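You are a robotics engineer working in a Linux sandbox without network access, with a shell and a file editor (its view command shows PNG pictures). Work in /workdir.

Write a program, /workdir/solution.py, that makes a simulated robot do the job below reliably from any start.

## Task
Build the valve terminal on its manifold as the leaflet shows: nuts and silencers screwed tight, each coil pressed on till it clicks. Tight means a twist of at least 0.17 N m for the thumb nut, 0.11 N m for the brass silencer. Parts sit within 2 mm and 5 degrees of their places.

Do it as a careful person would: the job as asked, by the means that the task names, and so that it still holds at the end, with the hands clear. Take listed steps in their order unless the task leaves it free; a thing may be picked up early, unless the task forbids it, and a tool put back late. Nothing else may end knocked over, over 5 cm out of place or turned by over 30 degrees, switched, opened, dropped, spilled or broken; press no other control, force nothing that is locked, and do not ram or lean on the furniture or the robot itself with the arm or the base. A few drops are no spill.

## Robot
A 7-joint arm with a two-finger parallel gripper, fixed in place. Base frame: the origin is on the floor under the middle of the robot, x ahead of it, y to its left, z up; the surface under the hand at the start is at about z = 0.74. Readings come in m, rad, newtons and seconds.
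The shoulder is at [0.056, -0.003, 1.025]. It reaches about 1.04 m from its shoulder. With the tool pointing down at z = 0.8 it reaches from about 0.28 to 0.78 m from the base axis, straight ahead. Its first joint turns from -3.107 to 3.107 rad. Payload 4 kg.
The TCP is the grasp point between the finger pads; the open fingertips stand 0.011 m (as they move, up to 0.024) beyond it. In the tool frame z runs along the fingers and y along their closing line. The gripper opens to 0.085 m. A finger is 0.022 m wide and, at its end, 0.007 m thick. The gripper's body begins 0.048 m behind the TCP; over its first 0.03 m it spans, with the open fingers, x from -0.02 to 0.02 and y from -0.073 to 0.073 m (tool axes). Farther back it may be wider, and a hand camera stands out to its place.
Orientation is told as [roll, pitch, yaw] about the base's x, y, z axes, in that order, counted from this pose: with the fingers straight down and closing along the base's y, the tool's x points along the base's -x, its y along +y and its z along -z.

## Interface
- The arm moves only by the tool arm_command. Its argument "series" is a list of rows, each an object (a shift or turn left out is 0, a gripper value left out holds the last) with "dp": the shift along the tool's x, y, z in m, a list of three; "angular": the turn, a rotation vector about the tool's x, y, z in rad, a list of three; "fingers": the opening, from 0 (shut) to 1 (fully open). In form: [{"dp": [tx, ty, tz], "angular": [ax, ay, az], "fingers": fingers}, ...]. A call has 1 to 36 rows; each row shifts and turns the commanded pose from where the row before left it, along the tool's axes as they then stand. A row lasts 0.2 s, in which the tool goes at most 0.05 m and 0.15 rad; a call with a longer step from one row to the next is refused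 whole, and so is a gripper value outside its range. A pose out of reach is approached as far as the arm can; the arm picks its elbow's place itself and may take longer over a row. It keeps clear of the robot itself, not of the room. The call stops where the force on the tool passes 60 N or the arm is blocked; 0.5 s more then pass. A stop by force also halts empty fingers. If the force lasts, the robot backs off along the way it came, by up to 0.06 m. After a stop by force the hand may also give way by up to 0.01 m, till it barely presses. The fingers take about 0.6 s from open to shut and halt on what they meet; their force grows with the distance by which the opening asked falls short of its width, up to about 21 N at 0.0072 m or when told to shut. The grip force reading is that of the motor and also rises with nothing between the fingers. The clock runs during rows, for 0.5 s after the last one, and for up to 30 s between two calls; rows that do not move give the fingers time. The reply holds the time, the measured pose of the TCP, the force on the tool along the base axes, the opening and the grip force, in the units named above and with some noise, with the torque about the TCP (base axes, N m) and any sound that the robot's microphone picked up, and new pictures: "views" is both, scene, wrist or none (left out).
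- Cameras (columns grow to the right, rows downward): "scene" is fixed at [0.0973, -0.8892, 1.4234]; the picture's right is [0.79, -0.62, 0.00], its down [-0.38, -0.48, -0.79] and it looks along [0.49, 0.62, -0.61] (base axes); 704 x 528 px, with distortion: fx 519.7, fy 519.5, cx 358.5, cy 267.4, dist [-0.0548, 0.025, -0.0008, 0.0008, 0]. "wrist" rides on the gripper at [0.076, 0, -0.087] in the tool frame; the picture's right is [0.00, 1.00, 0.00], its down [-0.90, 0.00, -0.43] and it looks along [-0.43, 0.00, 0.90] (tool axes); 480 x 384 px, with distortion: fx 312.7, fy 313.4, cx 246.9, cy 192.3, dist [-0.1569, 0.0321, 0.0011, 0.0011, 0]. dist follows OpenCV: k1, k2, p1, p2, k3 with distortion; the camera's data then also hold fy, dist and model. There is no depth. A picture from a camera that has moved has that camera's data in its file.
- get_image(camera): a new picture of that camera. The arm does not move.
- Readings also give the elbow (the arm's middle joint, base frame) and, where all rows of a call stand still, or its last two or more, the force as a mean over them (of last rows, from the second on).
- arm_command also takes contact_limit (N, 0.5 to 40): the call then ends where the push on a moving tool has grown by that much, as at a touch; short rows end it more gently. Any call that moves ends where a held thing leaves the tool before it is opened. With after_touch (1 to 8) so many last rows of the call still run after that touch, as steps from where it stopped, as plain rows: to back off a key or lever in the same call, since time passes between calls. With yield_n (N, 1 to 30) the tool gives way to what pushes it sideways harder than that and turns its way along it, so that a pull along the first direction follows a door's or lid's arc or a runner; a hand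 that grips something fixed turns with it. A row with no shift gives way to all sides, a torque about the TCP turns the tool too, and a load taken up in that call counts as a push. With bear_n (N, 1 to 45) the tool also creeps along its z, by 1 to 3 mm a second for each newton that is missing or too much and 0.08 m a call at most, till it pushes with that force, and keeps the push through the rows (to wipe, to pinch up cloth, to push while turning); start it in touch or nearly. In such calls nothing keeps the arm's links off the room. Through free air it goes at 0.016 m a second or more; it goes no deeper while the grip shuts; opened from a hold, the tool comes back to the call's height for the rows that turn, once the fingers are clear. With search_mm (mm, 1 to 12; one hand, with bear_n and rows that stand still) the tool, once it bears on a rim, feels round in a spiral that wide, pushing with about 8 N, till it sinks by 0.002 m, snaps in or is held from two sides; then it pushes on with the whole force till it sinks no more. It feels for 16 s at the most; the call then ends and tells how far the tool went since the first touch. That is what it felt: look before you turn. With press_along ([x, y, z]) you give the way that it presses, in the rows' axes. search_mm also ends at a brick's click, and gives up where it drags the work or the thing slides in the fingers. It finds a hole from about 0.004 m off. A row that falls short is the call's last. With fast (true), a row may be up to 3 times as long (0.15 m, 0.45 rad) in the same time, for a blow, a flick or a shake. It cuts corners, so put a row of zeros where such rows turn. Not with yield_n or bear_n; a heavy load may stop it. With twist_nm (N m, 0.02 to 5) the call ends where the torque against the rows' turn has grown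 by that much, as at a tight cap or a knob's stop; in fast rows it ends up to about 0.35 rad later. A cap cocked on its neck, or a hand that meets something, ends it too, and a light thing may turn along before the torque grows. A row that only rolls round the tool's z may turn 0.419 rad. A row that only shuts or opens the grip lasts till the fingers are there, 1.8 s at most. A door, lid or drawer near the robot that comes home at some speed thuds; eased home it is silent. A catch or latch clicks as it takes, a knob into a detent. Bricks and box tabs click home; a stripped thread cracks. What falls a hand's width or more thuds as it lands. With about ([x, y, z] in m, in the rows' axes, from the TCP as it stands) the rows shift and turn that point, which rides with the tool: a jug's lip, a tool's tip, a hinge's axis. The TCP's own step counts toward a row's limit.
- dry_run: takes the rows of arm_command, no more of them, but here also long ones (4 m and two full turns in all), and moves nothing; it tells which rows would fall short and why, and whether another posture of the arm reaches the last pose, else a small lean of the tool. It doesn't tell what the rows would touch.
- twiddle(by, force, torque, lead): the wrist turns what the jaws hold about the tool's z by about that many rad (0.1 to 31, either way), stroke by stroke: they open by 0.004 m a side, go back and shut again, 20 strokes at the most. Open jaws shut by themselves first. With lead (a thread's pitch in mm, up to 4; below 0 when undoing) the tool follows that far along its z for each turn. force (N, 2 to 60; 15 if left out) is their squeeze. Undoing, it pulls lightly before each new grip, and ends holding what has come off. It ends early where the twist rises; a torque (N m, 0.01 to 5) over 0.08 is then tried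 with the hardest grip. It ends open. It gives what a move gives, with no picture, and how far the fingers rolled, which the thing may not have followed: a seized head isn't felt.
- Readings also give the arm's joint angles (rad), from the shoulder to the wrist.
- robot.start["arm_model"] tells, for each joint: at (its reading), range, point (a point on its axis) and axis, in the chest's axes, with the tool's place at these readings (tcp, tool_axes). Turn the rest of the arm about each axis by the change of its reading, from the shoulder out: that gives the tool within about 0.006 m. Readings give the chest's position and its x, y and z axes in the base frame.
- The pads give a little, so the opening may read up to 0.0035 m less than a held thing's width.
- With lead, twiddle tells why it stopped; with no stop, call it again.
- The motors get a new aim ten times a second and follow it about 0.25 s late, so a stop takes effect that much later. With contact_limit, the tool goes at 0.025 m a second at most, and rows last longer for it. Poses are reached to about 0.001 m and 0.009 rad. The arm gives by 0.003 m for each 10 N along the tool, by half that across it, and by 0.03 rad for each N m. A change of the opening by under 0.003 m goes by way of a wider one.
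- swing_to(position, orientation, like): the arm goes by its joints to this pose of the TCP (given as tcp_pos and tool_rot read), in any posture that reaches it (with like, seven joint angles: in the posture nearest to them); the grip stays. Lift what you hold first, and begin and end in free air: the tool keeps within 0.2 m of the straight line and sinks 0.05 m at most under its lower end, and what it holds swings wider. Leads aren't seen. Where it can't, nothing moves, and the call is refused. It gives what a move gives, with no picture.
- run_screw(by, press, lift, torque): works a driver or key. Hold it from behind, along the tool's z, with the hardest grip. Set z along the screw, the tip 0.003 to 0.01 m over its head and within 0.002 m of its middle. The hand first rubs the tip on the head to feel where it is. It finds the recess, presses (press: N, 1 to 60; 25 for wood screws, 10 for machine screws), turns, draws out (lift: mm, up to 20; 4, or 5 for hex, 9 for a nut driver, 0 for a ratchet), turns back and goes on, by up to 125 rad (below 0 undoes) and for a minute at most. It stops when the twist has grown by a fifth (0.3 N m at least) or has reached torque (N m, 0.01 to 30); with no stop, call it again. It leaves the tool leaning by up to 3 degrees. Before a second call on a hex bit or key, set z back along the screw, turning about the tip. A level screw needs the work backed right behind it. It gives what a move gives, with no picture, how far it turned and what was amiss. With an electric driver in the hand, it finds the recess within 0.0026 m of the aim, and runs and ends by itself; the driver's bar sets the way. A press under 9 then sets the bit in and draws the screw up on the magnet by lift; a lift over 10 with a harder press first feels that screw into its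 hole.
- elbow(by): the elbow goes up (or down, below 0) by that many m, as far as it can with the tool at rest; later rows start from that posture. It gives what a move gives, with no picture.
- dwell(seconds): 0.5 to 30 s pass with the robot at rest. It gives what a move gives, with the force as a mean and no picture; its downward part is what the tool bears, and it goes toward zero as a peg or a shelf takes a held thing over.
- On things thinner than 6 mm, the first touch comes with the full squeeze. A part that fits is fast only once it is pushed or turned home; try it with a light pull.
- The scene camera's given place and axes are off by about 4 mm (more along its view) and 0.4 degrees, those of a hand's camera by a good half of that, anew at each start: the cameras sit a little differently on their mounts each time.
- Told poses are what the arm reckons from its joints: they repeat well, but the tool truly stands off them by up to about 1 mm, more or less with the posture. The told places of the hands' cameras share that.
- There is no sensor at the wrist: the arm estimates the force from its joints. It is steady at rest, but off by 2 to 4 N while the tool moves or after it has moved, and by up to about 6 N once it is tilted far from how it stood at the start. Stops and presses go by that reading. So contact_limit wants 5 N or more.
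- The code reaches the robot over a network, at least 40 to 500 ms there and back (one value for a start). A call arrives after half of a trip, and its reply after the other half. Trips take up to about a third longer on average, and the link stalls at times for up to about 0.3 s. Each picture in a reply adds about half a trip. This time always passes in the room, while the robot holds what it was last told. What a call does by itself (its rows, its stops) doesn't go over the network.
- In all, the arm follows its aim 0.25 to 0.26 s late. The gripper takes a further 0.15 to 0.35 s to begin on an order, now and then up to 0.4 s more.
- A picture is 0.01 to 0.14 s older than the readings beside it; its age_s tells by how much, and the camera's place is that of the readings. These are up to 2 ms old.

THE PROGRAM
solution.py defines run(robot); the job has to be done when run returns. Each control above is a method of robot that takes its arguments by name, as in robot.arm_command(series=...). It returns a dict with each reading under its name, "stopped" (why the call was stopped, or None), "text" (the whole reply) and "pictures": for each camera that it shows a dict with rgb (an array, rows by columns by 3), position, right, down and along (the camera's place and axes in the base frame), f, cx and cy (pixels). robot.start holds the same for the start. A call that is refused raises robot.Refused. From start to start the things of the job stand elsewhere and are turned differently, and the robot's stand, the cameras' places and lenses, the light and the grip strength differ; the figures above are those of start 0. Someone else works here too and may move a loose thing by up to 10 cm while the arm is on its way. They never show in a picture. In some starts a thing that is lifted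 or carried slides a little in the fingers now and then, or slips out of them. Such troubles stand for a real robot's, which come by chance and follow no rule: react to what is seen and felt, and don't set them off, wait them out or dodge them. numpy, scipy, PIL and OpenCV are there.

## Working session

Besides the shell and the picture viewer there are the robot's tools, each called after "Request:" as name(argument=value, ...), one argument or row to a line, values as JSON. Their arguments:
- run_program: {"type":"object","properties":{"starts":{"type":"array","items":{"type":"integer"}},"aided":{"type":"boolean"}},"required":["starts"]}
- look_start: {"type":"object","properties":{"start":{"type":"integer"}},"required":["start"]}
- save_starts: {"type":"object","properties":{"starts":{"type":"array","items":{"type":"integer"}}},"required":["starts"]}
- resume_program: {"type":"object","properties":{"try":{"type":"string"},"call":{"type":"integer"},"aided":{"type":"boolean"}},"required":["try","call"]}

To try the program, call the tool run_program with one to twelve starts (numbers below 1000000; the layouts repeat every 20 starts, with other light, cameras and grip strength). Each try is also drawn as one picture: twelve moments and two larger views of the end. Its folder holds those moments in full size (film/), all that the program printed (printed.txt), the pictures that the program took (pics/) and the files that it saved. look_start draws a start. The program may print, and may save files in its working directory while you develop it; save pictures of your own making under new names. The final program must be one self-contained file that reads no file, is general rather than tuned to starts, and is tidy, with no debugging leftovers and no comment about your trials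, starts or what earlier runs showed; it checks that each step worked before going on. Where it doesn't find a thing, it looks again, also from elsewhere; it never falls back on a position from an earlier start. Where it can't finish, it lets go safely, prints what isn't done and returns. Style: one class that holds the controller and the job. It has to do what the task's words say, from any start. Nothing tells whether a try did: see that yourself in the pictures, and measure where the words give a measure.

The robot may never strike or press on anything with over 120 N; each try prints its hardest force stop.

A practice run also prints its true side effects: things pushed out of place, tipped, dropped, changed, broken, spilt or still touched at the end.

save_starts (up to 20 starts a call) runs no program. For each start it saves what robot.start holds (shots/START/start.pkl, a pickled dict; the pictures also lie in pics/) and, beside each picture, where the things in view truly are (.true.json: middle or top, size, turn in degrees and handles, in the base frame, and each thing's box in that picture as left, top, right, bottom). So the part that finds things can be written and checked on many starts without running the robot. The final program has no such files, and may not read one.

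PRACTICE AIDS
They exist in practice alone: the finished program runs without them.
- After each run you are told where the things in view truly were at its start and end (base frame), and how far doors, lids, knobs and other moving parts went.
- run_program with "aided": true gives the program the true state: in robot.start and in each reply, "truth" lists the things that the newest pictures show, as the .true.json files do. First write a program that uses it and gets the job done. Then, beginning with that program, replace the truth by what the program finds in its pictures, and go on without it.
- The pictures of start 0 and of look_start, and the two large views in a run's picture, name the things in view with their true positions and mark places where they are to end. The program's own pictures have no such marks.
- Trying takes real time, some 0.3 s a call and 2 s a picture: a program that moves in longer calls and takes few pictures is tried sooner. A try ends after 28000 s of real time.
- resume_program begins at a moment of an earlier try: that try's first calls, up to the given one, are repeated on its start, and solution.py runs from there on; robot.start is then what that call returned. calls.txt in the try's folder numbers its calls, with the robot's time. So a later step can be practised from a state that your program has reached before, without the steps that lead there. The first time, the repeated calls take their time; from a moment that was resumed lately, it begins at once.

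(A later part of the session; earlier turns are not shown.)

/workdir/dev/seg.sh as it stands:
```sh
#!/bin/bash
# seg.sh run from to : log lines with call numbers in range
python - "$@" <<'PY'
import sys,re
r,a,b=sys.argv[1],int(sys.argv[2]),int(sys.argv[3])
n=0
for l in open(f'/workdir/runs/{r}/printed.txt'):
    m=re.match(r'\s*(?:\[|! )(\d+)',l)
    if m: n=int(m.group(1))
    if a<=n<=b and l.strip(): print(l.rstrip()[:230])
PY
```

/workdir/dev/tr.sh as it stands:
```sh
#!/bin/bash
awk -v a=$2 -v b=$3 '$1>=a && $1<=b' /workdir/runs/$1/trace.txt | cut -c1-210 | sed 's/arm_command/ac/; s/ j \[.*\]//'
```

```bash
cd /workdir; grep -n -i "force\|stopped" runs/024_start84/trace.txt | grep -i "60\|pass" | head -5 | cut -c1-260; grep -n -i "STOP" runs/024_start84/printed.txt | cut -c1-200 | head -20; cat dev/harness.py | head -120
```

```text
78:     ! 242 arm_command ['stopped in row 1: the held thing left the tool; the commanded pose is now the measured one']
218:     ! 578 arm_command ['stops so far: 1, the hardest at 60 N', 'stopped in row 14: the force on the tool passed its limit at 60 N (the readings are from a']
219:     ! 579 arm_command ['stops so far: 1, the hardest at 60 N']
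220:     ! 580 dwell ['stops so far: 1, the hardest at 60 N']
221:     ! 581 arm_command ['stops so far: 1, the hardest at 60 N']
223:     ! 582 arm_command ['stops so far: 1, the hardest at 60 N']
224:     ! 583 dwell ['stops so far: 1, the hardest at 60 N']
226:     ! 585 arm_command ['stops so far: 1, the hardest at 60 N']
227:     ! 586 dwell ['stops so far: 1, the hardest at 60 N']
229:     ! 588 arm_command ['stops so far: 1, the hardest at 60 N']
230:     ! 589 dwell ['stops so far: 1, the hardest at 60 N']
232:     ! 591 arm_command ['stops so far: 1, the hardest at 60 N']
233:     ! 592 arm_command ['stops so far: 1, the hardest at 60 N']
234:     ! 593 arm_command ['stops so far: 1, the hardest at 60 N']
236:     ! 594 arm_command ['stops so far: 1, the hardest at 60 N']
238:     ! 595 arm_command ['stops so far: 1, the hardest at 60 N']
239:     ! 596 dwell ['stops so far: 1, the hardest at 60 N']
241:     ! 598 arm_command ['stops so far: 1, the hardest at 60 N']
242:     ! 599 arm_command ['stops so far: 1, the hardest at 60 N']
243:     ! 600 arm_command ['stops so far: 1, the hardest at 60 N']


import pickle, base64, zlib, traceback, time as _time
STATE = None
class Proxy:
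    def __init__(s, r): s.r = r; s.n = 0; s.start = r.start; s.Refused = r.Refused; s.truth = []; s.trace = open('trace.txt', 'w')
    def __getattr__(s, k):
        f = getattr(s.r, k)
        def g(**a):
            s.n += 1; r = f(**a)
            if r.get('truth'): s.truth = r['truth']
            if k != 'get_image':
                opts = {q: v for q, v in a.items() if q != 'series'}
                print(s.n, k, len(a.get('series', [])), opts or '', f"t{r['time']:.1f}", (np.array(r['tcp_pos']) * 1000).round(1), 'r', np.round(r['tool_rot'], 2), 'F', r['contact_force'], f"w{r['width'] * 1000:.1f}", 'j', np.round(r['joint angles'], 2), 'STOP' if r['stopped'] else '', file=s.trace, flush=True)
            extra = [l[:90] for l in r['text'].split('\n') if l and not l.startswith(('time','tcp_pos','tool_rot','contact_force','width','grasp_force','joint','elbow','chest','torque','mean force','truth','picture','age'))]
            if k != 'get_image' and extra and not (k == 'elbow' or 'changed by as much' in extra[0] and len(extra) == 1): print('     !', s.n, k, extra)
            return r
        return g
def deg(p): return round(float(np.degrees(np.arccos(np.clip(p[2, 2], -1, 1)))), 1)
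class Dev(ValveTerminalJob):
    def __init__(s, robot):
        s.tiles = []; s.saved = []; s.events = []; s.quiet = 0; s.fits = []
        super().__init__(robot)
    def say(s, *a): print(f'[{s.robot.n} {s.reply["time"]:.0f}]', *a)
    def event(s, *a): s.say(*a); s.events.append(f'{s.robot.n} ' + ' '.join(map(str, a)))
    def true(s, kind, c):
        T = [t for t in s.robot.truth if t['name'] == kind]
        if not T: return ''
        t = min(T, key=lambda t: norm(np.array(t['centre']) * 1000 - c)); e = np.array(t['centre']) * 1000 - c
        return f'true{e.round(1)} t{t["tilt"]}' if norm(e) < 30 else ''
    def tile(s, v, kind, pose, text, size=200):
        c = apply(pose, MIDDLES[kind]); u = s._project(v, c); h = 313 * (26 if is_round(kind) else 45 if kind != 'clamp bar' else 110) / norm(c - v.pose[:3, 3]); k = size / 2 / h
        im = cv2.warpAffine(v.rgb, np.array([[k, 0, size / 2 - k * u[0]], [0, k, size / 2 - k * u[1]]]), (size, size), flags=cv2.INTER_CUBIC)
        for q in s._project(v, s._outline(SHAPES[kind], pose, v, v.hand).points): cv2.circle(im, tuple(np.int32(((q - u) * k + size / 2).round())), 0, (255, 0, 255), -1)
        cv2.putText(im, f'{s.robot.n} {text}', (2, 11), 0, .4, (255, 255, 0)); s.tiles.append(im)
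    def _snap(s):
        s.view = super()._snap(); v = s.view
        s.saved.append(dict(n=s.robot.n, tool=s.tool, told=v.told, opening=s.opening, k=len(s.saved) + 1, truth=s.robot.truth, held=s.held and (s.held.kind, s.held.grip, s.held.anchor),
                            parts=[dict(kind=p.kind, pose=p.pose, match=p.match, built=p.built) for p in s.parts]))
        return v
    def _take_stock(s, *a):
        super()._take_stock(*a); s.say('stock', [(p.kind[:5], round(float(p.match), 2), deg(p.pose)) for p in s.parts if p.match < .7 or deg(p.pose) > 0], len(s.parts)); s.check('stock')
        if len(s.parts) != 19: s.event('STOCK', len(s.parts))
    def told(s, part, p, what):
        s.say('plan', part.kind, middle_of(part).round(), 'tilt', deg(part.pose), f'm{part.match:.2f}', what, p and f'c{p.cost:.1f} w{p.grip.width}/{p.opening} a{p.grip.anchor.round()} lean{180-deg(part.pose @ p.twin @ p.grip.pose):.0f}>{180-deg(p.goal @ p.grip.pose):.0f} g{deg(p.goal):.0f}' + ' ROUGH' * p.grip.rough)
        return p
    def _planner(s, part, *a):
        f = super()._planner(part, *a)
        return lambda goals, final=False: s.told(part, f(goals, final), 'final') if final else f(goals)
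    def _plan_restand(s, part):
        p = s.told(part, super()._plan_restand(part), 'stage')
        if p and p.grip.rough: s.event('ROUGH', part.kind)
        return p
    def _pick(s, part, plan, views):
        s.picking = part; ok = super()._pick(part, plan, views)
        s.say('pick', ok, f'w{s.opening:.1f}', ok and (part.grip @ plan.grip.pose)[:3, 3].round(1))
        if not ok: s.event('NOPICK', part.kind)
        return ok
    def _stays(s, part, views):
        ok = super()._stays(part, views)
        if getattr(s, 'picking', None) is part: s.tile(s.view, part.kind, part.pose, 'pick'); s.picking = None; s.say('  hover', ok, s.true(part.kind, middle_of(part)))
        return ok
    def _grip(s, w):
        z = s.reply['contact_force'][2], bool(s.reply['stopped']); super()._grip(w)
        if w == 0 and not s.held and not s.quiet: s.say('  shut', f'w{s.opening:.1f} g{s.reply["grasp_force"]} tip{s.tool[2, 3] - fingertip(s.opening):.1f}', z, s.reply['contact_force'])
    def _measure_in_hand(s):
        part = s.held; g = part.grip; r = super()._measure_in_hand()
        d = lambda pose: np.r_[apply(inv(s.tool) @ pose, part.anchor) - apply(g, part.anchor), np.degrees(rotation_of(inv(s.tool) @ pose @ inv(g)))].round(1)
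        s.say('  hand', f'{s._judge(part.kind, s.tool @ part.grip, [s.view], [], .1).match:.2f}', d(s.tool @ part.grip)[[0, 2, 4]], s.true(part.kind, apply(s.tool @ part.grip, MIDDLES[part.kind])))
        s.tile(s.view, part.kind, s.tool @ part.grip, 'hand')
    def _lower(s, goal, *a):
        h = super()._lower(goal, *a)
        if not s.held: return h
        s.say('  lower', round(h, 1), 'xy', (s.tool @ s.held.grip - goal)[:2, 3].round(1), s.reply['contact_force'], bool(s.reply['stopped']))
        if h > 2.2: s.event('HIGH', s.held.kind, round(h, 1))
        return h
    def _is_seated(s, part):
        ok = super()._is_seated(part); s.tile(s.view, part.kind, part.pose, 'seat'); m = middle_of(part); others = s._around(m, part)
        pose = s._fit(part.kind, part.pose, [s.view], others, (2, 2, 0.3, 0.005, 0.005, 0.05), (2.5, 1.5, 1)); f = s._judge(part.kind, pose, [s.view], others)
        s.say('seated', ok, round(float(f.match), 2), (middle_of(f) - m).round(1), s.true(part.kind, m))
        if not ok: s.event('UNSEATED', part.kind)
        return ok
    def _lose(s, part):
        s.event('LOST', part.kind, apply(inv(s.station), s.tool[:3, 3]).round()); super()._lose(part)
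    def _search_near(s, kind, point):
        if not s._missing(kind): return
        known = list(s.parts); super()._search_near(kind, point)
        new = [p for p in s.parts if not any(p is q for q in known)]
        s.event('NEAR', kind, [(apply(inv(s.station), middle_of(p)).round().tolist(), deg(p.pose), round(float(p.match), 2), s.true(p.kind, middle_of(p))) for p in new])
        for p in new: s.tile(s.view, p.kind, p.pose, 'found')
    def _go_home(s):
        s.event('HOME', np.round(s.reply['joint angles'], 1), s.reply['stopped'] or ''); return super()._go_home()
    def _set_aside(s):
        s.event('ASIDE', s.held.kind); return super()._set_aside()
    def _search_bench(s, kind):
        s.event('SEARCH', kind); return super()._search_bench(kind)
    def _make_room(s, part):
        s.event('ROOM', part.kind); return super()._make_room(part)
    def _holds_fast(s):
        z = s.tool[2, 3]; f = s.reply['contact_force'][2]; ok = super()._holds_fast(); s.say('  pull', ok, f, s.reply['contact_force'][2], round(s.tool[2, 3] - z, 1))
        if not ok: s.event('NOTFAST', s.held.kind)
        return ok
    def _start_thread(s):
        ok = super()._start_thread(); s.say('  thread', ok, ok and round(s.held.to_go, 2)); return ok
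    def _press_home(s):
        if not s.clicked: s.event('NOCLICK')
        return super()._press_home()
    def _tighten(s, part, *a, **k):
        s.quiet = 1; n = s.robot.n; super()._tighten(part, *a, **k); s.quiet = 0; s.check('tight')
    def _confirm(s, part):
        super()._confirm(part)
        if part.kind == 'solenoid coil': s.check('coil')
    def _done(s, kind, seat):
        for p in s.parts:
            if p.built and p.kind == kind and norm(p.pose[:3, 3] - seat[:3, 3]) < 12: return p
    def _lay(s, kind, seat):
        if not s._done(kind, seat): super()._lay(kind, seat); s.check(kind)
    def _press_on(s, seat):
        if not s._done('solenoid coil', seat): super()._press_on(seat)
    def _screw_on(s, kind, seat):
```

```bash
cd /workdir; dev/seg.sh 024_start84 555 600 | grep -v "stops so far: 1, the hardest at 60 N'\]$"; dev/tr.sh 024_start84 570 583
```

```text
[555 1025]   shut w21.8 g34.1 tip761.4 (1.3, False) [0.8, -0.8, 2.1]
[556 1026] pick True w21.8 [-0.4  0.   0.3]
[559 1031]   hand 0.70 [ 0.6  0.1 -0.6] true[ 0.8  0.1 -2.8] t0
     ! 563 arm_command ['heard: snap']
[563 1038]   lower -1.6 xy [ 0.2 -0.5] [1.0, 1.0, 4.3] False
[567 1043] seated True 0.81 [ 0.1  0.2 -0. ] true[ 0.8 -0.5 -1.9] t0
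[567 1043] CHECK coil
[570 1047] plan brass silencer [508. -28. 769.] tilt 0.0 m0.87 final c1.0 w20/38 a[-0.  0. 31.] lean0>0 g0
[573 1055]   hover True
[576 1061]   shut w19.7 g34.1 tip776.2 (1.4, False) [0.9, -0.1, 2.4]
[577 1062] pick True w19.7 [0.  0.  0.1]
[577 1062] DROP brass silencer
     ! 578 arm_command ['stops so far: 1, the hardest at 60 N', 'stopped in row 14: the force on the tool passed its limit at 60 N (the readings are from a']
[581 1071] LOST brass silencer [ 18. 148.  98.]
[584 1074] NEAR brass silencer [([19.0, 123.0, 21.0], 0.0, 0.85, '')]
[587 1078] plan brass silencer [579. 233. 797.] tilt 0.0 m0.87 final c0.1 w20/38 a[-0.  0. 28.] lean0>0 g0
[590 1082]   hover True
[593 1088]   shut w20.1 g34.0 tip799.9 (3.4, False) [0.5, 0.3, 1.8]
[594 1090] pick True w20.1 [-0.1  0.   0. ]
[597 1092]   hand 0.73 [-0.4  0.   0.4]
571 ac 7  t1053.3 [508.3 -27.7 845.4] r [-0.   -0.01 -3.  ] F [-0.1, 0.5, 1.7] w38.4 
572 dwell 0 {'seconds': 0.5} t1054.6 [508.4 -27.8 845.7] r [ 0. -0. -3.] F [1.2, 1.0, 1.3] w38.4 
574 ac 1  t1056.4 [508.3 -27.9 840.7] r [ 0.  0. -3.] F [1.4, -0.2, 2.4] w38.4 
575 ac 10 {'contact_limit': 8} t1059.2 [508.1 -27.9 800.5] r [ 0.  0. -3.] F [0.8, -0.1, 1.4] w38.4 
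576 ac 1  t1060.7 [508.1 -27.9 800.8] r [ 0.  0. -3.] F [0.9, -0.1, 2.4] w19.7 
577 ac 4  t1062.3 [508.3 -27.5 828.8] r [ 0.  0. -3.] F [0.4, 0.6, -0.3] w19.7 
578 ac 14  t1066.7 [577.2 258.7 841.4] r [ 0.    0.   -2.62] F [1.5, -0.3, 0.9] w31.6 STOP
579 ac 1  t1068.2 [577.3 258.8 841.8] r [ 0.    0.   -2.61] F [0.9, 0.0, 1.5] w0.0 
580 dwell 0 {'seconds': 1.0} t1070.0 [577.3 258.8 841.8] r [ 0.    0.   -2.61] F [0.5, -0.4, 1.2] w0.0 
581 ac 1  t1071.0 [577.3 258.8 872.5] r [ 0.    0.   -2.61] F [-1.1, 0.3, 1.4] w0.0 
582 ac 2  t1072.4 [584.3 262.7 931.4] r [-0.    0.   -2.62] F [2.0, -0.3, 0.7] w85.3 
583 dwell 0 {'seconds': 0.5} t1073.7 [584.4 262.7 930.5] r [-0.    0.   -2.62] F [0.2, 0.1, 0.6] w85.3 
```

```bash
cd /workdir; tail -3 runs/024_start91/printed.txt | cut -c1-600; dev/seg.sh 024_start91 0 2000 | grep -E "DROP|LOST|NEAR|FAIL|SEARCH|ROOM|ASIDE|HOME|NOPICK|UNSEATED|ROUGH|HIGH" | cut -c1-150 | head -120
```

```text
[1501 2790] END cpu 560
                                                                                                                                                                                                                                                                                                                                                                                                                                                                                                                                                                                                                        
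['CRASH'] [] 14 drops
[57 105] DROP seal plate
[61 113] LOST seal plate [15. 76. 79.]
[64 116] NEAR seal plate [([4.0, 48.0, 6.0], 13.4, 0.71, 'true[ 1.6 -0.6  4.4] t166')]
[137 222] DROP seal plate
[141 228] LOST seal plate [ 52. -48.  83.]
[147 236] NEAR seal plate [([89.0, -62.0, -22.0], 13.4, 0.71, '')]
[163 264] NOPICK seal plate
[240 386] DROP red valve
[244 394] LOST red valve [ 18.  52. 130.]
[250 404] NEAR red valve [([72.0, -56.0, -15.0], 128.0, 0.76, 'true[1.4 0.2 0.4] t128')]
[299 499] DROP blanking block
[303 507] LOST blanking block [-0.  0. 93.]
[306 510] NEAR blanking block [([-3.0, -13.0, 16.0], 90.0, 0.72, 'true[ 0.7 -1.1  1.4] t126')]
[320 560] DROP blanking block
[324 566] LOST blanking block [-108.   57.   86.]
[330 575] NEAR blanking block [([-162.0, 169.0, -23.0], 90.0, 0.73, 'true[-0.1 -0.6  0.2] t90')]
[346 640] LOST blanking block [-161.  155.   88.]
[353 651] NEAR blanking block [([-157.0, 167.0, -23.0], 90.0, 0.77, 'true[0.6 0.4 0.2] t90')]
[397 755] HIGH blanking block 8.0
[402 762] HIGH blanking block 8.2
[407 768] HIGH blanking block 8.2
[410 772] HIGH blanking block 8.1
[414 778] HIGH blanking block 8.3
[418 783] HIGH blanking block 8.2
[423 789] HIGH blanking block 8.1
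[428 796] HIGH blanking block 8.3
[431 800] HIGH blanking block 8.1
[434 804] HIGH blanking block 7.9
[439 811] HIGH blanking block 8.1
[444 818] HIGH blanking block 8.0
[448 823] HIGH blanking block 8.2
[453 829] HIGH blanking block 8.0
[460 838] HIGH blanking block 8.0
[464 844] HIGH blanking block 8.1
[468 849] HIGH blanking block 8.1
[473 855] HIGH blanking block 7.9
[477 861] HIGH blanking block 8.3
[482 867] HIGH blanking block 8.0
[487 873] HIGH blanking block 8.1
[492 879] HIGH blanking block 8.1
[495 884] HIGH blanking block 8.2
[500 890] HIGH blanking block 8.1
[505 896] HIGH blanking block 8.2
[510 903] HIGH blanking block 7.9
[515 910] HIGH blanking block 8.0
[519 915] HIGH blanking block 8.0
[520 916] ASIDE blanking block
[550 964] HIGH blanking block 6.8
[555 970] HIGH blanking block 6.8
[560 977] HIGH blanking block 7.0
[564 982] HIGH blanking block 6.8
[569 988] HIGH blanking block 6.7
[572 992] HIGH blanking block 6.8
[577 999] HIGH blanking block 6.8
[582 1005] HIGH blanking block 6.8
[586 1010] HIGH blanking block 6.8
[589 1015] HIGH blanking block 6.8
[593 1020] HIGH blanking block 7.0
[596 1025] HIGH blanking block 6.9
[600 1030] HIGH blanking block 6.7
[605 1037] HIGH blanking block 6.9
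[614 1047] HIGH blanking block 7.2
[619 1054] HIGH blanking block 7.0
[622 1058] HIGH blanking block 7.1
[627 1065] HIGH blanking block 6.9
[632 1071] HIGH blanking block 7.2
[637 1077] HIGH blanking block 7.0
[642 1084] HIGH blanking block 7.1
[647 1090] HIGH blanking block 7.3
[651 1095] HIGH blanking block 7.0
[656 1102] HIGH blanking block 7.0
[661 1108] HIGH blanking block 7.0
[666 1114] HIGH blanking block 6.9
[671 1121] HIGH blanking block 6.9
[676 1127] HIGH blanking block 7.1
[677 1128] ASIDE blanking block
[706 1176] HIGH blanking block 8.2
[709 1180] HIGH blanking block 8.2
[712 1184] HIGH blanking block 8.1
[717 1190] HIGH blanking block 8.0
[721 1196] HIGH blanking block 8.3
[725 1202] HIGH blanking block 8.0
[730 1208] HIGH blanking block 8.2
[733 1212] HIGH blanking block 8.0
[736 1217] HIGH blanking block 8.1
[739 1221] HIGH blanking block 8.2
[744 1228] HIGH blanking block 8.1
[747 1232] HIGH blanking block 8.2
[752 1238] HIGH blanking block 8.0
[757 1245] HIGH blanking block 8.1
[764 1254] HIGH blanking block 8.4
[768 1260] HIGH blanking block 8.4
[773 1266] HIGH blanking block 8.2
[778 1272] HIGH blanking block 8.2
[782 1278] HIGH blanking block 8.3
[787 1284] HIGH blanking block 8.3
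[792 1290] HIGH blanking block 8.1
[797 1296] HIGH blanking block 8.3
[802 1303] HIGH blanking block 8.0
[807 1309] HIGH blanking block 8.4
[810 1313] HIGH blanking block 8.2
[815 1320] HIGH blanking block 8.3
[820 1326] HIGH blanking block 8.1
[825 1332] HIGH blanking block 7.9
[826 1334] ASIDE blanking block
[833 1344] LOST blanking block [-190.  119.   47.]
[836 1347] NEAR blanking block [([-207.0, 126.0, -21.0], 180.0, 0.91, 'true[0.6 0.4 0.1] t180')]
[879 1438] HIGH blanking block 3.6
[942 1554] DROP blue valve
[946 1562] LOST blue valve [-179.  190.   55.]
[949 1566] NEAR blue valve [([-156.0, 212.0, -7.0], 9.4, 0.8, 'true[-0.4  0.3  1.5] t10')]
[986 1637] DROP red valve
[990 1645] LOST red valve [-55.  32. 117.]
[993 1648] NEAR red valve [([-72.0, -26.0, 10.0], 0.0, 0.8, 'true[ 1.1 -0.6  0.4] t1')]
[1024 1703] LOST clamp bar [  78. -216.   37.]
[1027 1706] NEAR clamp bar [([57.0, -218.0, -4.0], 4.0, 0.72, 'true[ 0.6 -0.3 -8.1] t0')]
[1027 1706] NOPICK clamp bar
[1062 1764] DROP thumb nut
[1066 1770] LOST thumb nut [-51. -85. 113.]
[1073 1787] NEAR thumb nut [([-261.0, -125.0, -22.0], 67.2, 0.68, 'true[-0.7 -4.4  0. ] t90')]
```

```bash
cd /workdir; dev/seg.sh 024_start91 296 900 | grep -v -E "HIGH|lower" | cut -c1-170; dev/seg.sh 024_start91 1073 2000 | grep -E "DROP|LOST|NEAR|FAIL|SEARCH|ROOM|ASIDE|HOME|NOPICK|UNSEATED|ROUGH|HIGH|NOT" | cut -c1-150 | awk '{k=$3$4$5; if (k!=p) print; p=k}' | head -60
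```

```text
[298 498]   shut w63.9 g24.2 tip758.6 (-0.3, False) [1.0, 0.8, -0.5]
[299 499] pick True w63.9 [-0.5 -0.  -0.3]
[299 499] DROP blanking block
[303 507] LOST blanking block [-0.  0. 93.]
[306 510] NEAR blanking block [([-3.0, -13.0, 16.0], 90.0, 0.72, 'true[ 0.7 -1.1  1.4] t126')]
[312 518] plan blanking block [556. 196. 790.] tilt 125.8 m0.82 final None
[312 518] plan blanking block [556. 196. 790.] tilt 125.8 m0.82 stage c3.9 w64/82 a[-0. -1. 13.] lean36>0 g90
[316 552]   hover True true[ 0.7 -0.3  0.7] t126
[319 558]   shut w63.9 g24.9 tip784.9 (0.3, False) [0.8, 0.5, 0.1]
[320 560] pick True w63.9 [ 0.2  0.  -0.1]
[320 560] DROP blanking block
[324 566] LOST blanking block [-108.   57.   86.]
[330 575] NEAR blanking block [([-162.0, 169.0, -23.0], 90.0, 0.73, 'true[-0.1 -0.6  0.2] t90')]
[336 610] plan blanking block [398. 379. 751.] tilt 88.5 m0.73 final None
[336 610] plan blanking block [398. 379. 751.] tilt 88.5 m0.73 stage c3.7 w64/82 a[ 0.  4. 17.] lean44>45 g0
[339 627]   hover True true[ 0.4 -0.2  0.1] t90
[342 633]   shut w63.9 g24.7 tip746.2 (0.6, False) [0.0, 0.7, 0.1]
[343 635] pick True w63.9 [-0.   0.  -0.8]
     ! 344 arm_command ['stopped in row 7: the held thing left the tool; the commanded pose is now the measured one']
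[346 640] LOST blanking block [-161.  155.   88.]
[353 651] NEAR blanking block [([-157.0, 167.0, -23.0], 90.0, 0.77, 'true[0.6 0.4 0.2] t90')]
[359 674] plan blanking block [402. 377. 751.] tilt 90.0 m0.70 final None
[359 674] plan blanking block [402. 377. 751.] tilt 90.0 m0.70 stage c4.0 w64/82 a[ 0.  4. 17.] lean45>45 g0
[363 692]   hover True true[0.7 0.6 0.2] t90
[366 699]   shut w63.9 g25.3 tip746.2 (0.0, False) [0.7, -0.2, 0.2]
[367 700] pick True w63.9 [-0.3  0.  -0.6]
[371 709]   hand 0.58 [-1.  -0.  -0.2] true[-0.1 -0.  -0.3] t180
[381 725] plan blanking block [369. 330. 753.] tilt 0.0 m0.75 final c0.2 w64/82 a[-0. -0. 14.] lean0>0 g0
[385 736]   hover True true[ 0.8 -0.5  0.1] t180
[388 742]   shut w63.9 g24.2 tip749.7 (1.0, False) [0.1, 0.2, 0.5]
[389 744] pick True w63.9 [-0.3  0.  -1.2]
[392 748]   hand 0.61 [-0.3 -0.  -0.5] true[ 0.4  0.6 -0.2] t180
[457 833]   hand 0.60 [ 0.4 -0.  -0.4] true[-0.  -0.3 -0.1] t179
[520 916] ASIDE blanking block
[523 921]   hand 0.69 [-0.8  0.  -0.1] true[ 0.9  0.7 -0.1] t179
[535 939] plan blanking block [370. 331. 753.] tilt 0.0 m0.82 final c0.1 w64/82 a[-0. -0. 14.] lean0>0 g0
[538 945]   hover True true[0.4 0.3 0.1] t179
[541 951]   shut w63.9 g25.0 tip750.6 (0.9, False) [-0.9, -0.2, 1.3]
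[542 953] pick True w63.9 [-0.2  0.  -0.3]
[545 957]   hand 0.65 [-0.6  3.4 -0.3] true[0.2 1.4 1.2] t180
[609 1040]   hand 0.66 [ 0.6 -0.3 -0.4] true[0.6 0.9 0.9] t180
[677 1128] ASIDE blanking block
[680 1133]   hand 0.72 [-0.4 -0.3  0.1] true[1.  0.3 0.4] t180
[691 1150] plan blanking block [370. 331. 753.] tilt 0.0 m0.78 final c0.1 w64/82 a[-0. -0. 14.] lean0>0 g0
[694 1156]   hover True true[ 0.7 -0.2  0.1] t180
[697 1162]   shut w63.9 g24.9 tip751.4 (0.7, False) [-1.1, -0.5, 0.5]
[698 1164] pick True w63.9 [0.4 0.  0.5]
[701 1168]   hand 0.62 [ 0.7 -0.2 -0.6] true[-0.   0.2  0.3] t180
[761 1249]   hand 0.62 [ 0.  -0.1 -0.5] true[ 0.1 -0.3 -0.1] t179
[826 1334] ASIDE blanking block
[829 1338]   hand 0.73 [-0.6  0.1 -0.7] true[0.6 0.1 0.3] t179
     ! 831 arm_command ['stopped in row 1: the held thing left the tool; the commanded pose is now the measured one']
[833 1344] LOST blanking block [-190.  119.   47.]
[836 1347] NEAR blanking block [([-207.0, 126.0, -21.0], 180.0, 0.91, 'true[0.6 0.4 0.1] t180')]
[842 1357] plan blanking block [352. 336. 753.] tilt 180.0 m0.80 final None
[842 1357] plan blanking block [352. 336. 753.] tilt 180.0 m0.80 stage c7.3 w22/40 a[-5.  0. 10.] lean60>60 g180
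[845 1374]   hover True true[0.6 0.5 0.1] t180
[848 1379]   shut w22.1 g24.9 tip742.5 (2.6, False) [-1.2, 2.5, 3.0]
[849 1381] pick True w22.1 [-0.3  0.   0.2]
[852 1384]   hand 0.81 [ 0.5  0.1 -0.4] true[ 0.2  0.2 -0.7] t180
[864 1404] plan blanking block [349. 351. 753.] tilt 180.0 m0.87 final None
[864 1404] plan blanking block [349. 351. 753.] tilt 180.0 m0.87 stage c6.4 w64/82 a[0. 4. 9.] lean45>45 g90
[867 1415]   hover True true[1.1 0.  0.1] t180
[870 1422]   shut w63.9 g24.5 tip749.2 (-0.9, False) [0.7, -1.1, -1.3]
[871 1423] pick True w63.9 [-0.2  0.   0.5]
[874 1429]   hand 0.68 [ 0.6  0.6 15.9] true[-0.8  1.6 -0.4] t90
[887 1449] plan blanking block [348. 353. 751.] tilt 90.0 m0.82 final None
[887 1449] plan blanking block [348. 353. 751.] tilt 90.0 m0.82 stage c3.8 w64/82 a[ 0.  4. 17.] lean45>45 g0
[890 1464]   hover True true[0.6 0.1 0.2] t90
[893 1470]   shut w63.9 g24.9 tip746.8 (-0.7, False) [0.7, -1.0, 0.8]
[894 1472] pick True w63.9 [-0.4  0.   0.4]
[898 1480]   hand 0.59 [-0.7 -0.3 -0.5] true[-0.  -0.4  0.6] t0
[1073 1787] NEAR thumb nut [([-261.0, -125.0, -22.0], 67.2, 0.68, 'true[-0.7 -4.4  0. ] t90')]
[1082 1840] NOPICK thumb nut
[1157 2050] LOST thumb nut [-166. -381.   16.]
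[1161 2057] NEAR thumb nut [([-171.0, -360.0, -25.0], 0.0, 0.73, 'true[1.1 0.7 0. ] t0')]
[1198 2138] DROP thumb nut
[1202 2145] LOST thumb nut [-150.   84.   50.]
[1206 2150] NEAR thumb nut [([-152.0, 94.0, -25.0], 44.0, 0.89, 'true[ 0.9 -6.8 -0.2] t0')]
[1243 2216] DROP solenoid coil
[1247 2222] LOST solenoid coil [ 89. -67.  90.]
[1250 2225] NEAR solenoid coil [([74.0, -123.0, -16.0], 111.8, 0.72, '')]
[1272 2300] HIGH solenoid coil 2.3
[1314 2390] NOPICK solenoid coil
[1327 2431] DROP solenoid coil
[1331 2442] LOST solenoid coil [-166.   99.   88.]
[1335 2447] NEAR solenoid coil [([-142.0, 112.0, -18.0], 0.0, 0.81, 'true[ 0.   0.  -2.7] t0')]
[1389 2593] DROP solenoid coil
[1393 2602] LOST solenoid coil [-134.  -17.   58.]
[1396 2607] NEAR solenoid coil [([-113.0, -42.0, -16.0], 6.7, 0.86, 'true[ 0.9 -0.8 -5.2] t0')]
[1433 2676] DROP solenoid coil
[1437 2684] LOST solenoid coil [-161.   95.   87.]
[1440 2688] NEAR solenoid coil [([-143.0, 108.0, -23.0], 90.0, 0.84, '')]
[1494 2778] DROP brass silencer
[1498 2787] LOST brass silencer [ 17. 148.  92.]
[1501 2790] NEAR brass silencer [([81.0, 108.0, -14.0], 15.7, 0.72, '')]
```

```bash
cd /workdir; dev/seg.sh 024_start94 0 1240 | grep -n "blanking" | head -3;  dev/seg.sh 024_start94 0 1240 | grep -v -E "lower" | awk '/blanking/{f=1} f' | cut -c1-170 | awk '{k=$3$4$5; if (k!=p || $3!="HIGH") print; p=k}' | head -150
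```

```text
124:[370 571] plan blanking block [767. 515. 761.] tilt 0.0 m0.73 final None
125:[370 571] plan blanking block [767. 515. 761.] tilt 0.0 m0.73 stage c2.9 w22/40 a[-16.   0.  14.] lean30>30 g0
129:[377 586] DROP blanking block
[370 571] plan blanking block [767. 515. 761.] tilt 0.0 m0.73 final None
[370 571] plan blanking block [767. 515. 761.] tilt 0.0 m0.73 stage c2.9 w22/40 a[-16.   0.  14.] lean30>30 g0
[373 580]   hover True true[ 0.1  1.4 -0.1] t0
[376 585]   shut w22.0 g29.2 tip756.3 (2.1, False) [-1.4, 0.1, 0.4]
[377 586] pick True w22.0 [0.4 0.  0. ]
[377 586] DROP blanking block
[381 596] LOST blanking block [-159.  269.   65.]
[384 598] NEAR blanking block [([-147.0, 244.0, -23.0], 90.0, 0.69, 'true[0.1 0.6 0. ] t90')]
[390 606] plan blanking block [463. 403. 751.] tilt 90.0 m0.74 final None
[390 606] plan blanking block [463. 403. 751.] tilt 90.0 m0.74 stage c3.5 w64/82 a[-0. -4. 17.] lean45>45 g0
[394 631]   hover True true[-0.2  0.7  0. ] t90
[397 636]   shut w64.0 g30.2 tip747.2 (1.6, False) [-0.7, 0.4, 3.8]
[398 638] pick True w64.0 [ 0.  -0.   0.2]
[402 644]   hand 0.79 [ 0.5  2.4 17.2] true[-0.5 -0.4  2.1] t0
     ! 406 arm_command ['out of reach, approached as far as the arm can: row 1 (row 1: joint 6 at its end (1 is at ']
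[406 648] HIGH blanking block 20.5
     ! 408 arm_command ['out of reach, approached as far as the arm can: row 1 (row 1: joint 6 at its end (1 is at ']
[421 673] plan blanking block [393. 362. 751.] tilt 90.0 m0.77 final c2.8 w64/82 a[-0. -4. 21.] lean60>30 g0
[425 703]   hover True true[-0.6  1.   0. ] t90
[428 709]   shut w64.0 g30.0 tip745.0 (-0.2, False) [-2.8, 0.2, -0.5]
[429 710] pick True w64.0 [0.1 0.  0.5]
[429 710] DROP blanking block
[433 720] LOST blanking block [-0. 12. 90.]
[437 726] NEAR blanking block [([9.0, 16.0, 18.0], 180.0, 0.72, 'true[ 2.  -2.   2.3] t160')]
[443 734] plan blanking block [620. 172. 795.] tilt 160.4 m0.74 final None
[443 734] plan blanking block [620. 172. 795.] tilt 160.4 m0.74 stage c5.9 w64/82 a[0. 6. 7.] lean28>45 g90
[446 748]   hover True true[ 0.5  0.9 -0.7] t160
[449 754]   shut w64.0 g29.6 tip798.5 (1.6, False) [0.2, -0.7, 1.3]
[450 755] pick True w64.0 [0.3 0.  0.7]
[454 761]   hand 0.57 [-0.3  0.1  0.6] true[-0.4 -0.2 -0.1] t90
[465 778] plan blanking block [380. 399. 751.] tilt 90.0 m0.72 final None
[465 778] plan blanking block [380. 399. 751.] tilt 90.0 m0.72 stage c2.9 w64/82 a[ 0.  4. 17.] lean45>45 g0
[468 789]   hover True true[-0.2  0.6  0. ] t90
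[471 795]   shut w64.0 g29.9 tip747.1 (0.1, False) [-1.9, 0.4, 0.3]
[472 796] pick True w64.0 [ 0.3  0.  -0.3]
[475 802]   hand 0.50 [-0.3 -0.2 -0.4] true[ 0.3  0.5 -0.1] t180
[487 820] plan blanking block [380. 399. 753.] tilt 0.0 m0.69 final c0.2 w64/82 a[-0. -0. 14.] lean0>0 g0
[491 826]   hover True true[-0.   0.9 -0.1] t180
[494 832]   shut w64.0 g29.8 tip751.5 (0.9, False) [-1.2, 0.0, 0.8]
[495 833] pick True w64.0 [-0.4  0.   0.3]
[498 838]   hand 0.68 [-0.2  0.2 -0.8] true[ 0.3  1.3 -0.3] t180
[502 843] HIGH blanking block 7.7
[563 910]   hand 0.69 [ 0.5  0.2 -0.4] true[0.6 0.9 0.4] t179
[566 914] HIGH blanking block 7.5
[615 974] ASIDE blanking block
[618 978]   hand 0.72 [-0.2 -0.1 -0.1] true[0.9 1.2 0.6] t179
[629 993] plan blanking block [481. 160. 753.] tilt 0.0 m0.69 final c0.1 w64/82 a[-0. -0. 14.] lean0>0 g0
[632 1006]   hover True true[ 0.4  1.3 -0.1] t180
[635 1011]   shut w64.0 g29.7 tip751.6 (1.4, False) [-0.5, -0.5, 1.0]
[636 1012] pick True w64.0 [0.5 0.  0.4]
[639 1016]   hand 0.65 [-0.6 -0.1 -0.6] true[-0.   2.   0.6] t180
[642 1021] HIGH blanking block 8.1
[706 1090]   hand 0.67 [ 0.   0.1 -0.5] true[0.5 1.6 0.1] t180
[709 1094] HIGH blanking block 7.7
[772 1163] ASIDE blanking block
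[775 1168]   hand 0.71 [ 0.5 -0.  -0.4] true[ 0.9  0.1 -0.1] t179
[787 1184] plan blanking block [480. 159. 753.] tilt 0.0 m0.70 final c0.1 w64/82 a[-0. -0. 14.] lean0>0 g0
[790 1199]   hover True true[-0.1  0.8 -0.1] t178
[793 1204]   shut w64.0 g29.8 tip751.6 (1.3, False) [0.1, -1.0, 1.1]
[794 1206] pick True w64.0 [-0.1  0.   0.4]
[797 1210]   hand 0.68 [-1.   0.2 -0.7] true[0.  1.6 0.3] t180
[802 1216] HIGH blanking block 7.9
[860 1280]   hand 0.68 [-0.   0.2 -0.4] true[0.2 1.8 0.5] t179
[863 1285] HIGH blanking block 7.6
[917 1348] ASIDE blanking block
[920 1352]   hand 0.72 [ 0.4 -0.1 -0.2] true[0.9 0.5 0.1] t179
[933 1368] plan blanking block [481. 159. 753.] tilt 180.0 m0.75 final None
[933 1368] plan blanking block [481. 159. 753.] tilt 180.0 m0.75 stage c11.4 w22/43 a[-5.  0. 10.] lean60>60 g180
[936 1386]   hover True true[ 0.5  0.5 -0.1] t180
[939 1391]   shut w22.0 g29.7 tip741.9 (1.7, False) [0.0, -0.1, 2.0]
[940 1393] pick True w22.0 [ 0.2  0.  -0.5]
[944 1401]   hand 0.85 [ 0.6  0.2 -0.4] true[-1.4  0.8 -0.7] t180
[958 1421] plan blanking block [380. 399. 753.] tilt 180.0 m0.77 final None
[958 1421] plan blanking block [380. 399. 753.] tilt 180.0 m0.77 stage c6.5 w22/40 a[-5.  0. 10.] lean60>60 g180
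[961 1432]   hover True true[-0.2  1.1 -0.1] t180
[964 1437]   shut w22.0 g30.4 tip742.2 (2.4, False) [-0.5, -2.0, 3.6]
[965 1438] pick True w22.0 [ 0.1  0.  -0. ]
[968 1440]   hand 0.85 [ 0.   0.2 -0.6] true[-0.6  0.9  0.1] t180
[979 1457] plan blanking block [380. 399. 753.] tilt 180.0 m0.79 final None
[979 1457] plan blanking block [380. 399. 753.] tilt 180.0 m0.79 stage c6.5 w22/40 a[-5.  0. 10.] lean60>60 g180
[982 1470]   hover True true[-0.2  1.2 -0.1] t180
[985 1475]   shut w22.0 g29.0 tip742.9 (1.6, False) [0.2, -1.2, 1.9]
[986 1477] pick True w22.0 [-0.6  0.   0. ]
[989 1479]   hand 0.90 [-0.2  0.1 -0.2] true[-0.2  1.3 -0.1] t180
[1000 1495] plan blanking block [381. 399. 753.] tilt 180.0 m0.79 final None
[1000 1495] plan blanking block [381. 399. 753.] tilt 180.0 m0.79 stage c6.5 w22/40 a[-5.  0. 10.] lean60>60 g180
[1003 1506]   hover True true[-0.6  1.2 -0.1] t180
[1006 1511]   shut w22.0 g30.2 tip742.8 (3.3, False) [0.7, -0.7, 3.8]
     ! 1008 arm_command ['stopped in row 1: the held thing left the tool; the commanded pose is now the measured one']
[1008 1513] LOST blanking block [-207.  233.   23.]
[1014 1522] NEAR blanking block [([-229.0, 238.0, -21.0], 180.0, 0.75, 'true[-0.7  1.  -0.1] t180')]
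[1014 1522] pick False w85.0 False
[1014 1522] NOPICK blanking block
[1020 1555] plan blanking block [381. 398. 753.] tilt 180.0 m0.82 final None
[1020 1555] plan blanking block [381. 398. 753.] tilt 180.0 m0.82 stage c6.9 w22/40 a[7. 0. 9.] lean60>60 g180
[1023 1564]   hover True true[-0.6  1.  -0.1] t180
[1026 1569]   shut w22.0 g29.8 tip744.1 (2.2, False) [0.0, -0.2, 2.8]
[1027 1570] pick True w22.0 [-0.3  0.   0. ]
[1030 1572]   hand 0.85 [-0.3  0.1 -0.2] true[-0.   0.4  0.2] t179
[1040 1587] plan blanking block [380. 399. 753.] tilt 180.0 m0.76 final None
[1040 1587] plan blanking block [380. 399. 753.] tilt 180.0 m0.76 stage c6.5 w22/40 a[-5.  0. 10.] lean60>60 g180
[1043 1598]   hover True true[-0.1  1.5 -0.1] t180
[1046 1602]   shut w22.0 g29.1 tip742.7 (2.6, False) [-0.6, -0.8, 2.7]
[1047 1604] pick True w22.0 [-0.2  0.   0.3]
[1050 1606]   hand 0.88 [-0.5  0.1 -0.4] true[-0.9  0.6  0.6] t180
[1063 1623] plan blanking block [380. 399. 753.] tilt 180.0 m0.80 final None
[1063 1623] plan blanking block [380. 399. 753.] tilt 180.0 m0.80 stage c6.5 w22/40 a[-5.  0. 10.] lean60>60 g180
[1066 1633]   hover True true[-0.9  0.8 -0.1] t180
[1069 1637]   shut w22.0 g29.9 tip743.2 (1.7, False) [-0.7, -0.8, 2.3]
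[1070 1639] pick True w22.0 [-0.9  0.   0.2]
[1073 1641]   hand 0.87 [ 0.5  0.1 -0.4] true[-1.   0.7 -0.1] t180
[1084 1657] plan blanking block [380. 400. 753.] tilt 180.0 m0.77 final None
[1084 1657] plan blanking block [380. 400. 753.] tilt 180.0 m0.77 stage c6.5 w22/40 a[-5.  0. 10.] lean60>60 g180
[1087 1667]   hover True true[-0.3  1.4 -0.1] t180
[1090 1672]   shut w22.0 g29.4 tip742.5 (2.9, False) [-0.6, -1.3, 2.3]
[1091 1673] pick True w22.0 [-0.2  0.  -0.1]
[1094 1675]   hand 0.88 [-0.3  0.1 -0.2] true[-0.4  0.8  0.7] t180
[1105 1691] plan blanking block [380. 399. 753.] tilt 180.0 m0.79 final None
[1105 1691] plan blanking block [380. 399. 753.] tilt 180.0 m0.79 stage c6.5 w22/40 a[-5.  0. 10.] lean60>60 g180
[1108 1702]   hover True true[-0.1  1.6 -0.1] t179
[1111 1707]   shut w22.0 g29.8 tip742.7 (2.3, False) [-0.3, -0.4, 3.1]
[1112 1708] pick True w22.0 [-0.3  0.   0.1]
[1115 1710]   hand 0.86 [ 0.   0.1 -0.4] true[-1.   0.8  0.2] t180
[1126 1727] plan blanking block [380. 399. 753.] tilt 180.0 m0.78 final None
[1126 1727] plan blanking block [380. 399. 753.] tilt 180.0 m0.78 stage c6.5 w22/40 a[-5.  0. 10.] lean60>60 g180
[1129 1737]   hover True true[-0.3  1.6 -0.1] t180
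[1132 1742]   shut w22.0 g30.0 tip743.0 (1.8, False) [-0.1, -1.0, 2.2]
[1133 1744] pick True w22.0 [-0.5  0.   0.5]
[1136 1746]   hand 0.87 [-0.5  0.1 -0.3] true[-0.3  1.   0. ] t180
[1149 1764] plan blanking block [380. 400. 753.] tilt 180.0 m0.77 final None
[1149 1764] plan blanking block [380. 400. 753.] tilt 180.0 m0.77 stage c6.5 w22/40 a[-5.  0. 10.] lean60>60 g180
[1152 1774]   hover True true[-0.8  1.3 -0.1] t180
[1155 1779]   shut w22.0 g30.0 tip741.7 (2.1, False) [0.8, -0.4, 2.6]
[1156 1781] pick True w22.0 [ 0.1  0.  -1.1]
[1159 1782]   hand 0.89 [-0.1  0.1 -0.3] true[-0.6  0.9  0.1] t180
[1170 1799] plan blanking block [379. 399. 753.] tilt 180.0 m0.79 final None
[1170 1799] plan blanking block [379. 399. 753.] tilt 180.0 m0.79 stage c6.5 w22/40 a[-5.  0. 10.] lean60>60 g180
[1173 1809]   hover True true[-0.4  1.8 -0.1] t180
[1176 1814]   shut w22.0 g29.4 tip742.5 (2.2, False) [-0.2, -1.2, 3.0]
[1177 1815] pick True w22.0 [-0.2  0.  -0.1]
[1180 1817]   hand 0.88 [-0.3  0.1 -0.2] true[-0.   0.5 -0.1] t180
[1191 1833] plan blanking block [380. 399. 753.] tilt 180.0 m0.77 final None
[1191 1833] plan blanking block [380. 399. 753.] tilt 180.0 m0.77 stage c6.5 w22/40 a[-5.  0. 10.] lean60>60 g180
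[1194 1843]   hover True true[-0.4  0.8 -0.1] t180
[1197 1848]   shut w22.0 g29.8 tip742.5 (2.6, False) [-0.6, -1.4, 3.3]
[1198 1849] pick True w22.0 [-0.2  0.  -0.1]
[1201 1851]   hand 0.86 [-0.5  0.1 -0.2] true[-0.8  1.1 -0. ] t180
[1213 1868] plan blanking block [380. 399. 753.] tilt 180.0 m0.78 final None
[1213 1868] plan blanking block [380. 399. 753.] tilt 180.0 m0.78 stage c6.5 w22/40 a[-5.  0. 10.] lean60>60 g180
[1216 1877]   hover True true[ 0.   1.  -0.1] t180
```

```bash
cd /workdir; cat dev/rep.py | head -60; sed -n 120,200p dev/harness.py; cat dev/build.sh; cat dev/sub.py
```

```text
"""Rebuild views and the map from a try's snaps.pkl."""
import pickle,sys,glob,json,cv2,time,numpy as np,types
sys.path.insert(0,'/workdir')
S=types.ModuleType('S'); exec(''.join(open(f).read() for f in sorted(glob.glob('/workdir/src/[0-9]*.py'))),S.__dict__)
from types import SimpleNamespace as R
np.set_printoptions(suppress=True,precision=2,linewidth=200)
class Run:
    def __init__(s,name):
        s.dir='/workdir/runs/'+name; s.d=d=pickle.load(open(s.dir+'/snaps.pkl','rb')); s.snaps=d['snaps']
        s.files=sorted(glob.glob(s.dir+'/pics/*wrist.png'),key=lambda f:int(f.split('/')[-1].split('_')[0]))[-len(s.snaps):]
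        s.j=j=S.ValveTerminalJob.__new__(S.ValveTerminalJob); j.held=None; j.parts=[]
        for k in ('mount','white','station','fixtures'): setattr(j,k,d[k])
    def index(s,n): return min(range(len(s.snaps)),key=lambda i:abs(s.snaps[i]['n']-n))
    def view(s,n):
        i=s.index(n); sn=s.snaps[i]; f=s.files[i]; c=json.load(open(f[:-3]+'json')); c=c.get('camera',c)
        c['rgb']=cv2.imread(f)[...,::-1].copy(); s.j.tool=sn['tool']; s.j.opening=sn['opening']
        v=s.j._view(c); assert np.abs(v.told-sn['told']).max()<1, (v.told,sn['told']); v.told=sn['told']; v.pose=v.told@s.j.mount; s.j._prepare(v); return v
    def map(s,n):
        s.j.parts=[R(**p,tries=0,failed=[],merit=0,shown=1) for p in s.snaps[s.index(n)]['parts']]; return s.j
def deg(p): return round(float(np.degrees(np.arccos(np.clip(p[2,2],-1,1)))),1)
def desc(p): return p and f'{p.kind[:6]} {S.middle_of(p).round(1)} t{deg(p.pose)} m{p.match:.2f} merit{p.merit:.0f} sh{p.shown:.1f}'
def tile(j,v,kind,pose,size=240,text=''):
    c=S.apply(pose,S.MIDDLES[kind]); u=j._project(v,c); h=313*(36 if S.is_round(kind) else 50 if kind!='clamp bar' else 130)/np.linalg.norm(c-v.pose[:3,3]); k=size/2/h
    im=cv2.warpAffine(v.rgb,np.array([[k,0,size/2-k*u[0]],[0,k,size/2-k*u[1]]]),(size,size),flags=cv2.INTER_CUBIC)
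    for q in j._project(v,j._outline(S.SHAPES[kind],pose,v,v.hand).points): cv2.circle(im,tuple(np.int32(((q-u)*k+size/2).round())),0,(255,0,255),-1)
    cv2.putText(im,text,(2,11),0,.4,(255,255,0)); return im
def sheet(T,path='/tmp/m.png',w=6):
    T=list(T); T+=[0*T[0]]*(-len(T)%w); cv2.imwrite(path,np.vstack([np.hstack(T[i:i+w]) for i in range(0,len(T),w)])[...,::-1])
_init=Run.__init__
def _fresh(s,name):
    _init(s,name); j=s.j; j.fixtures['manifold']=S.placed(j.station,S.MANIFOLD); j.fixtures['neighbours']=S.placed(j.station,S.NEIGHBOURS)
Run.__init__=_fresh
    def _screw_on(s, kind, seat):
        p = s._done(kind, seat)
        if not p: p = super()._screw_on(kind, seat); s.check(kind)
        return p
    def _screw_nuts(s):
        if not any(p.built and p.kind == 'solenoid coil' for p in s.parts): super()._screw_nuts()
    def check(s, name):
        s.say('CHECK', name)
        keep = {k: getattr(s, k) for k in ('mount', 'white', 'station', 'fixtures', 'parts')}
        pickle.dump(keep, open(f'state{s.robot.n}.pkl', 'wb'))
    def _find_things(s):
        if STATE: vars(s).update(pickle.loads(zlib.decompress(base64.b64decode(STATE))))
        else: super()._find_things()
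    def finish(s):
        for k in range(0, len(s.tiles), 40):
            T = s.tiles[k:k + 40]; T += [0 * T[0]] * (-len(T) % 8)
            cv2.imwrite(f'tiles{k // 40}.png', np.vstack([np.hstack(T[i:i + 8]) for i in range(0, len(T), 8)])[..., ::-1])
        pickle.dump(dict(snaps=s.saved, **{k: getattr(s, k) for k in ('mount', 'white', 'station', 'fixtures')}), open('snaps.pkl', 'wb'))
def run(robot):
    np.set_printoptions(precision=2, suppress=True, linewidth=200)
    j = Dev(Proxy(robot))
    try: main(j)
    except BaseException: traceback.print_exc(file=__import__('sys').stdout); j.events.append('CRASH')
    j.finish(); j.say('END', f'cpu {_time.process_time():.0f}'); print(' ' * 2600); print('; '.join(j.events)[-700:], j.doubts, sum(p.built for p in j.parts))
def main(j):
    j.work()
#!/bin/bash
# usage: build.sh [extra.py|-] [state.pkl]   -> dev solution with logging
cd /workdir
cat src/[0-9]*.py dev/harness.py > solution.py
if [ -n "$1" ] && [ "$1" != "-" ]; then cat $1 >> solution.py; fi
if [ -n "$2" ]; then python -c "
import base64,zlib,sys
print('STATE=%r'%base64.b64encode(zlib.compress(open('$2','rb').read())).decode())" >> solution.py; fi
python -m pyflakes solution.py 2>/dev/null | head; python -c "import ast;ast.parse(open('solution.py').read())"
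def sub(path, old, new):
    s=open(path).read(); assert s.count(old)==1, (path, old, s.count(old)); open(path,'w').write(s.replace(old,new))
def between(path, a, b, new):
    s=open(path).read(); assert s.count(a)==1,(a,s.count(a)); i=s.index(a); k=s.index(b,i+1); open(path,'w').write(s[:i]+new+s[k:])
H,A,P,D,J=['/workdir/src/'+n for n in ('1_head.py','2_arm.py','3_parts.py','4_hand.py','5_job.py')]
```

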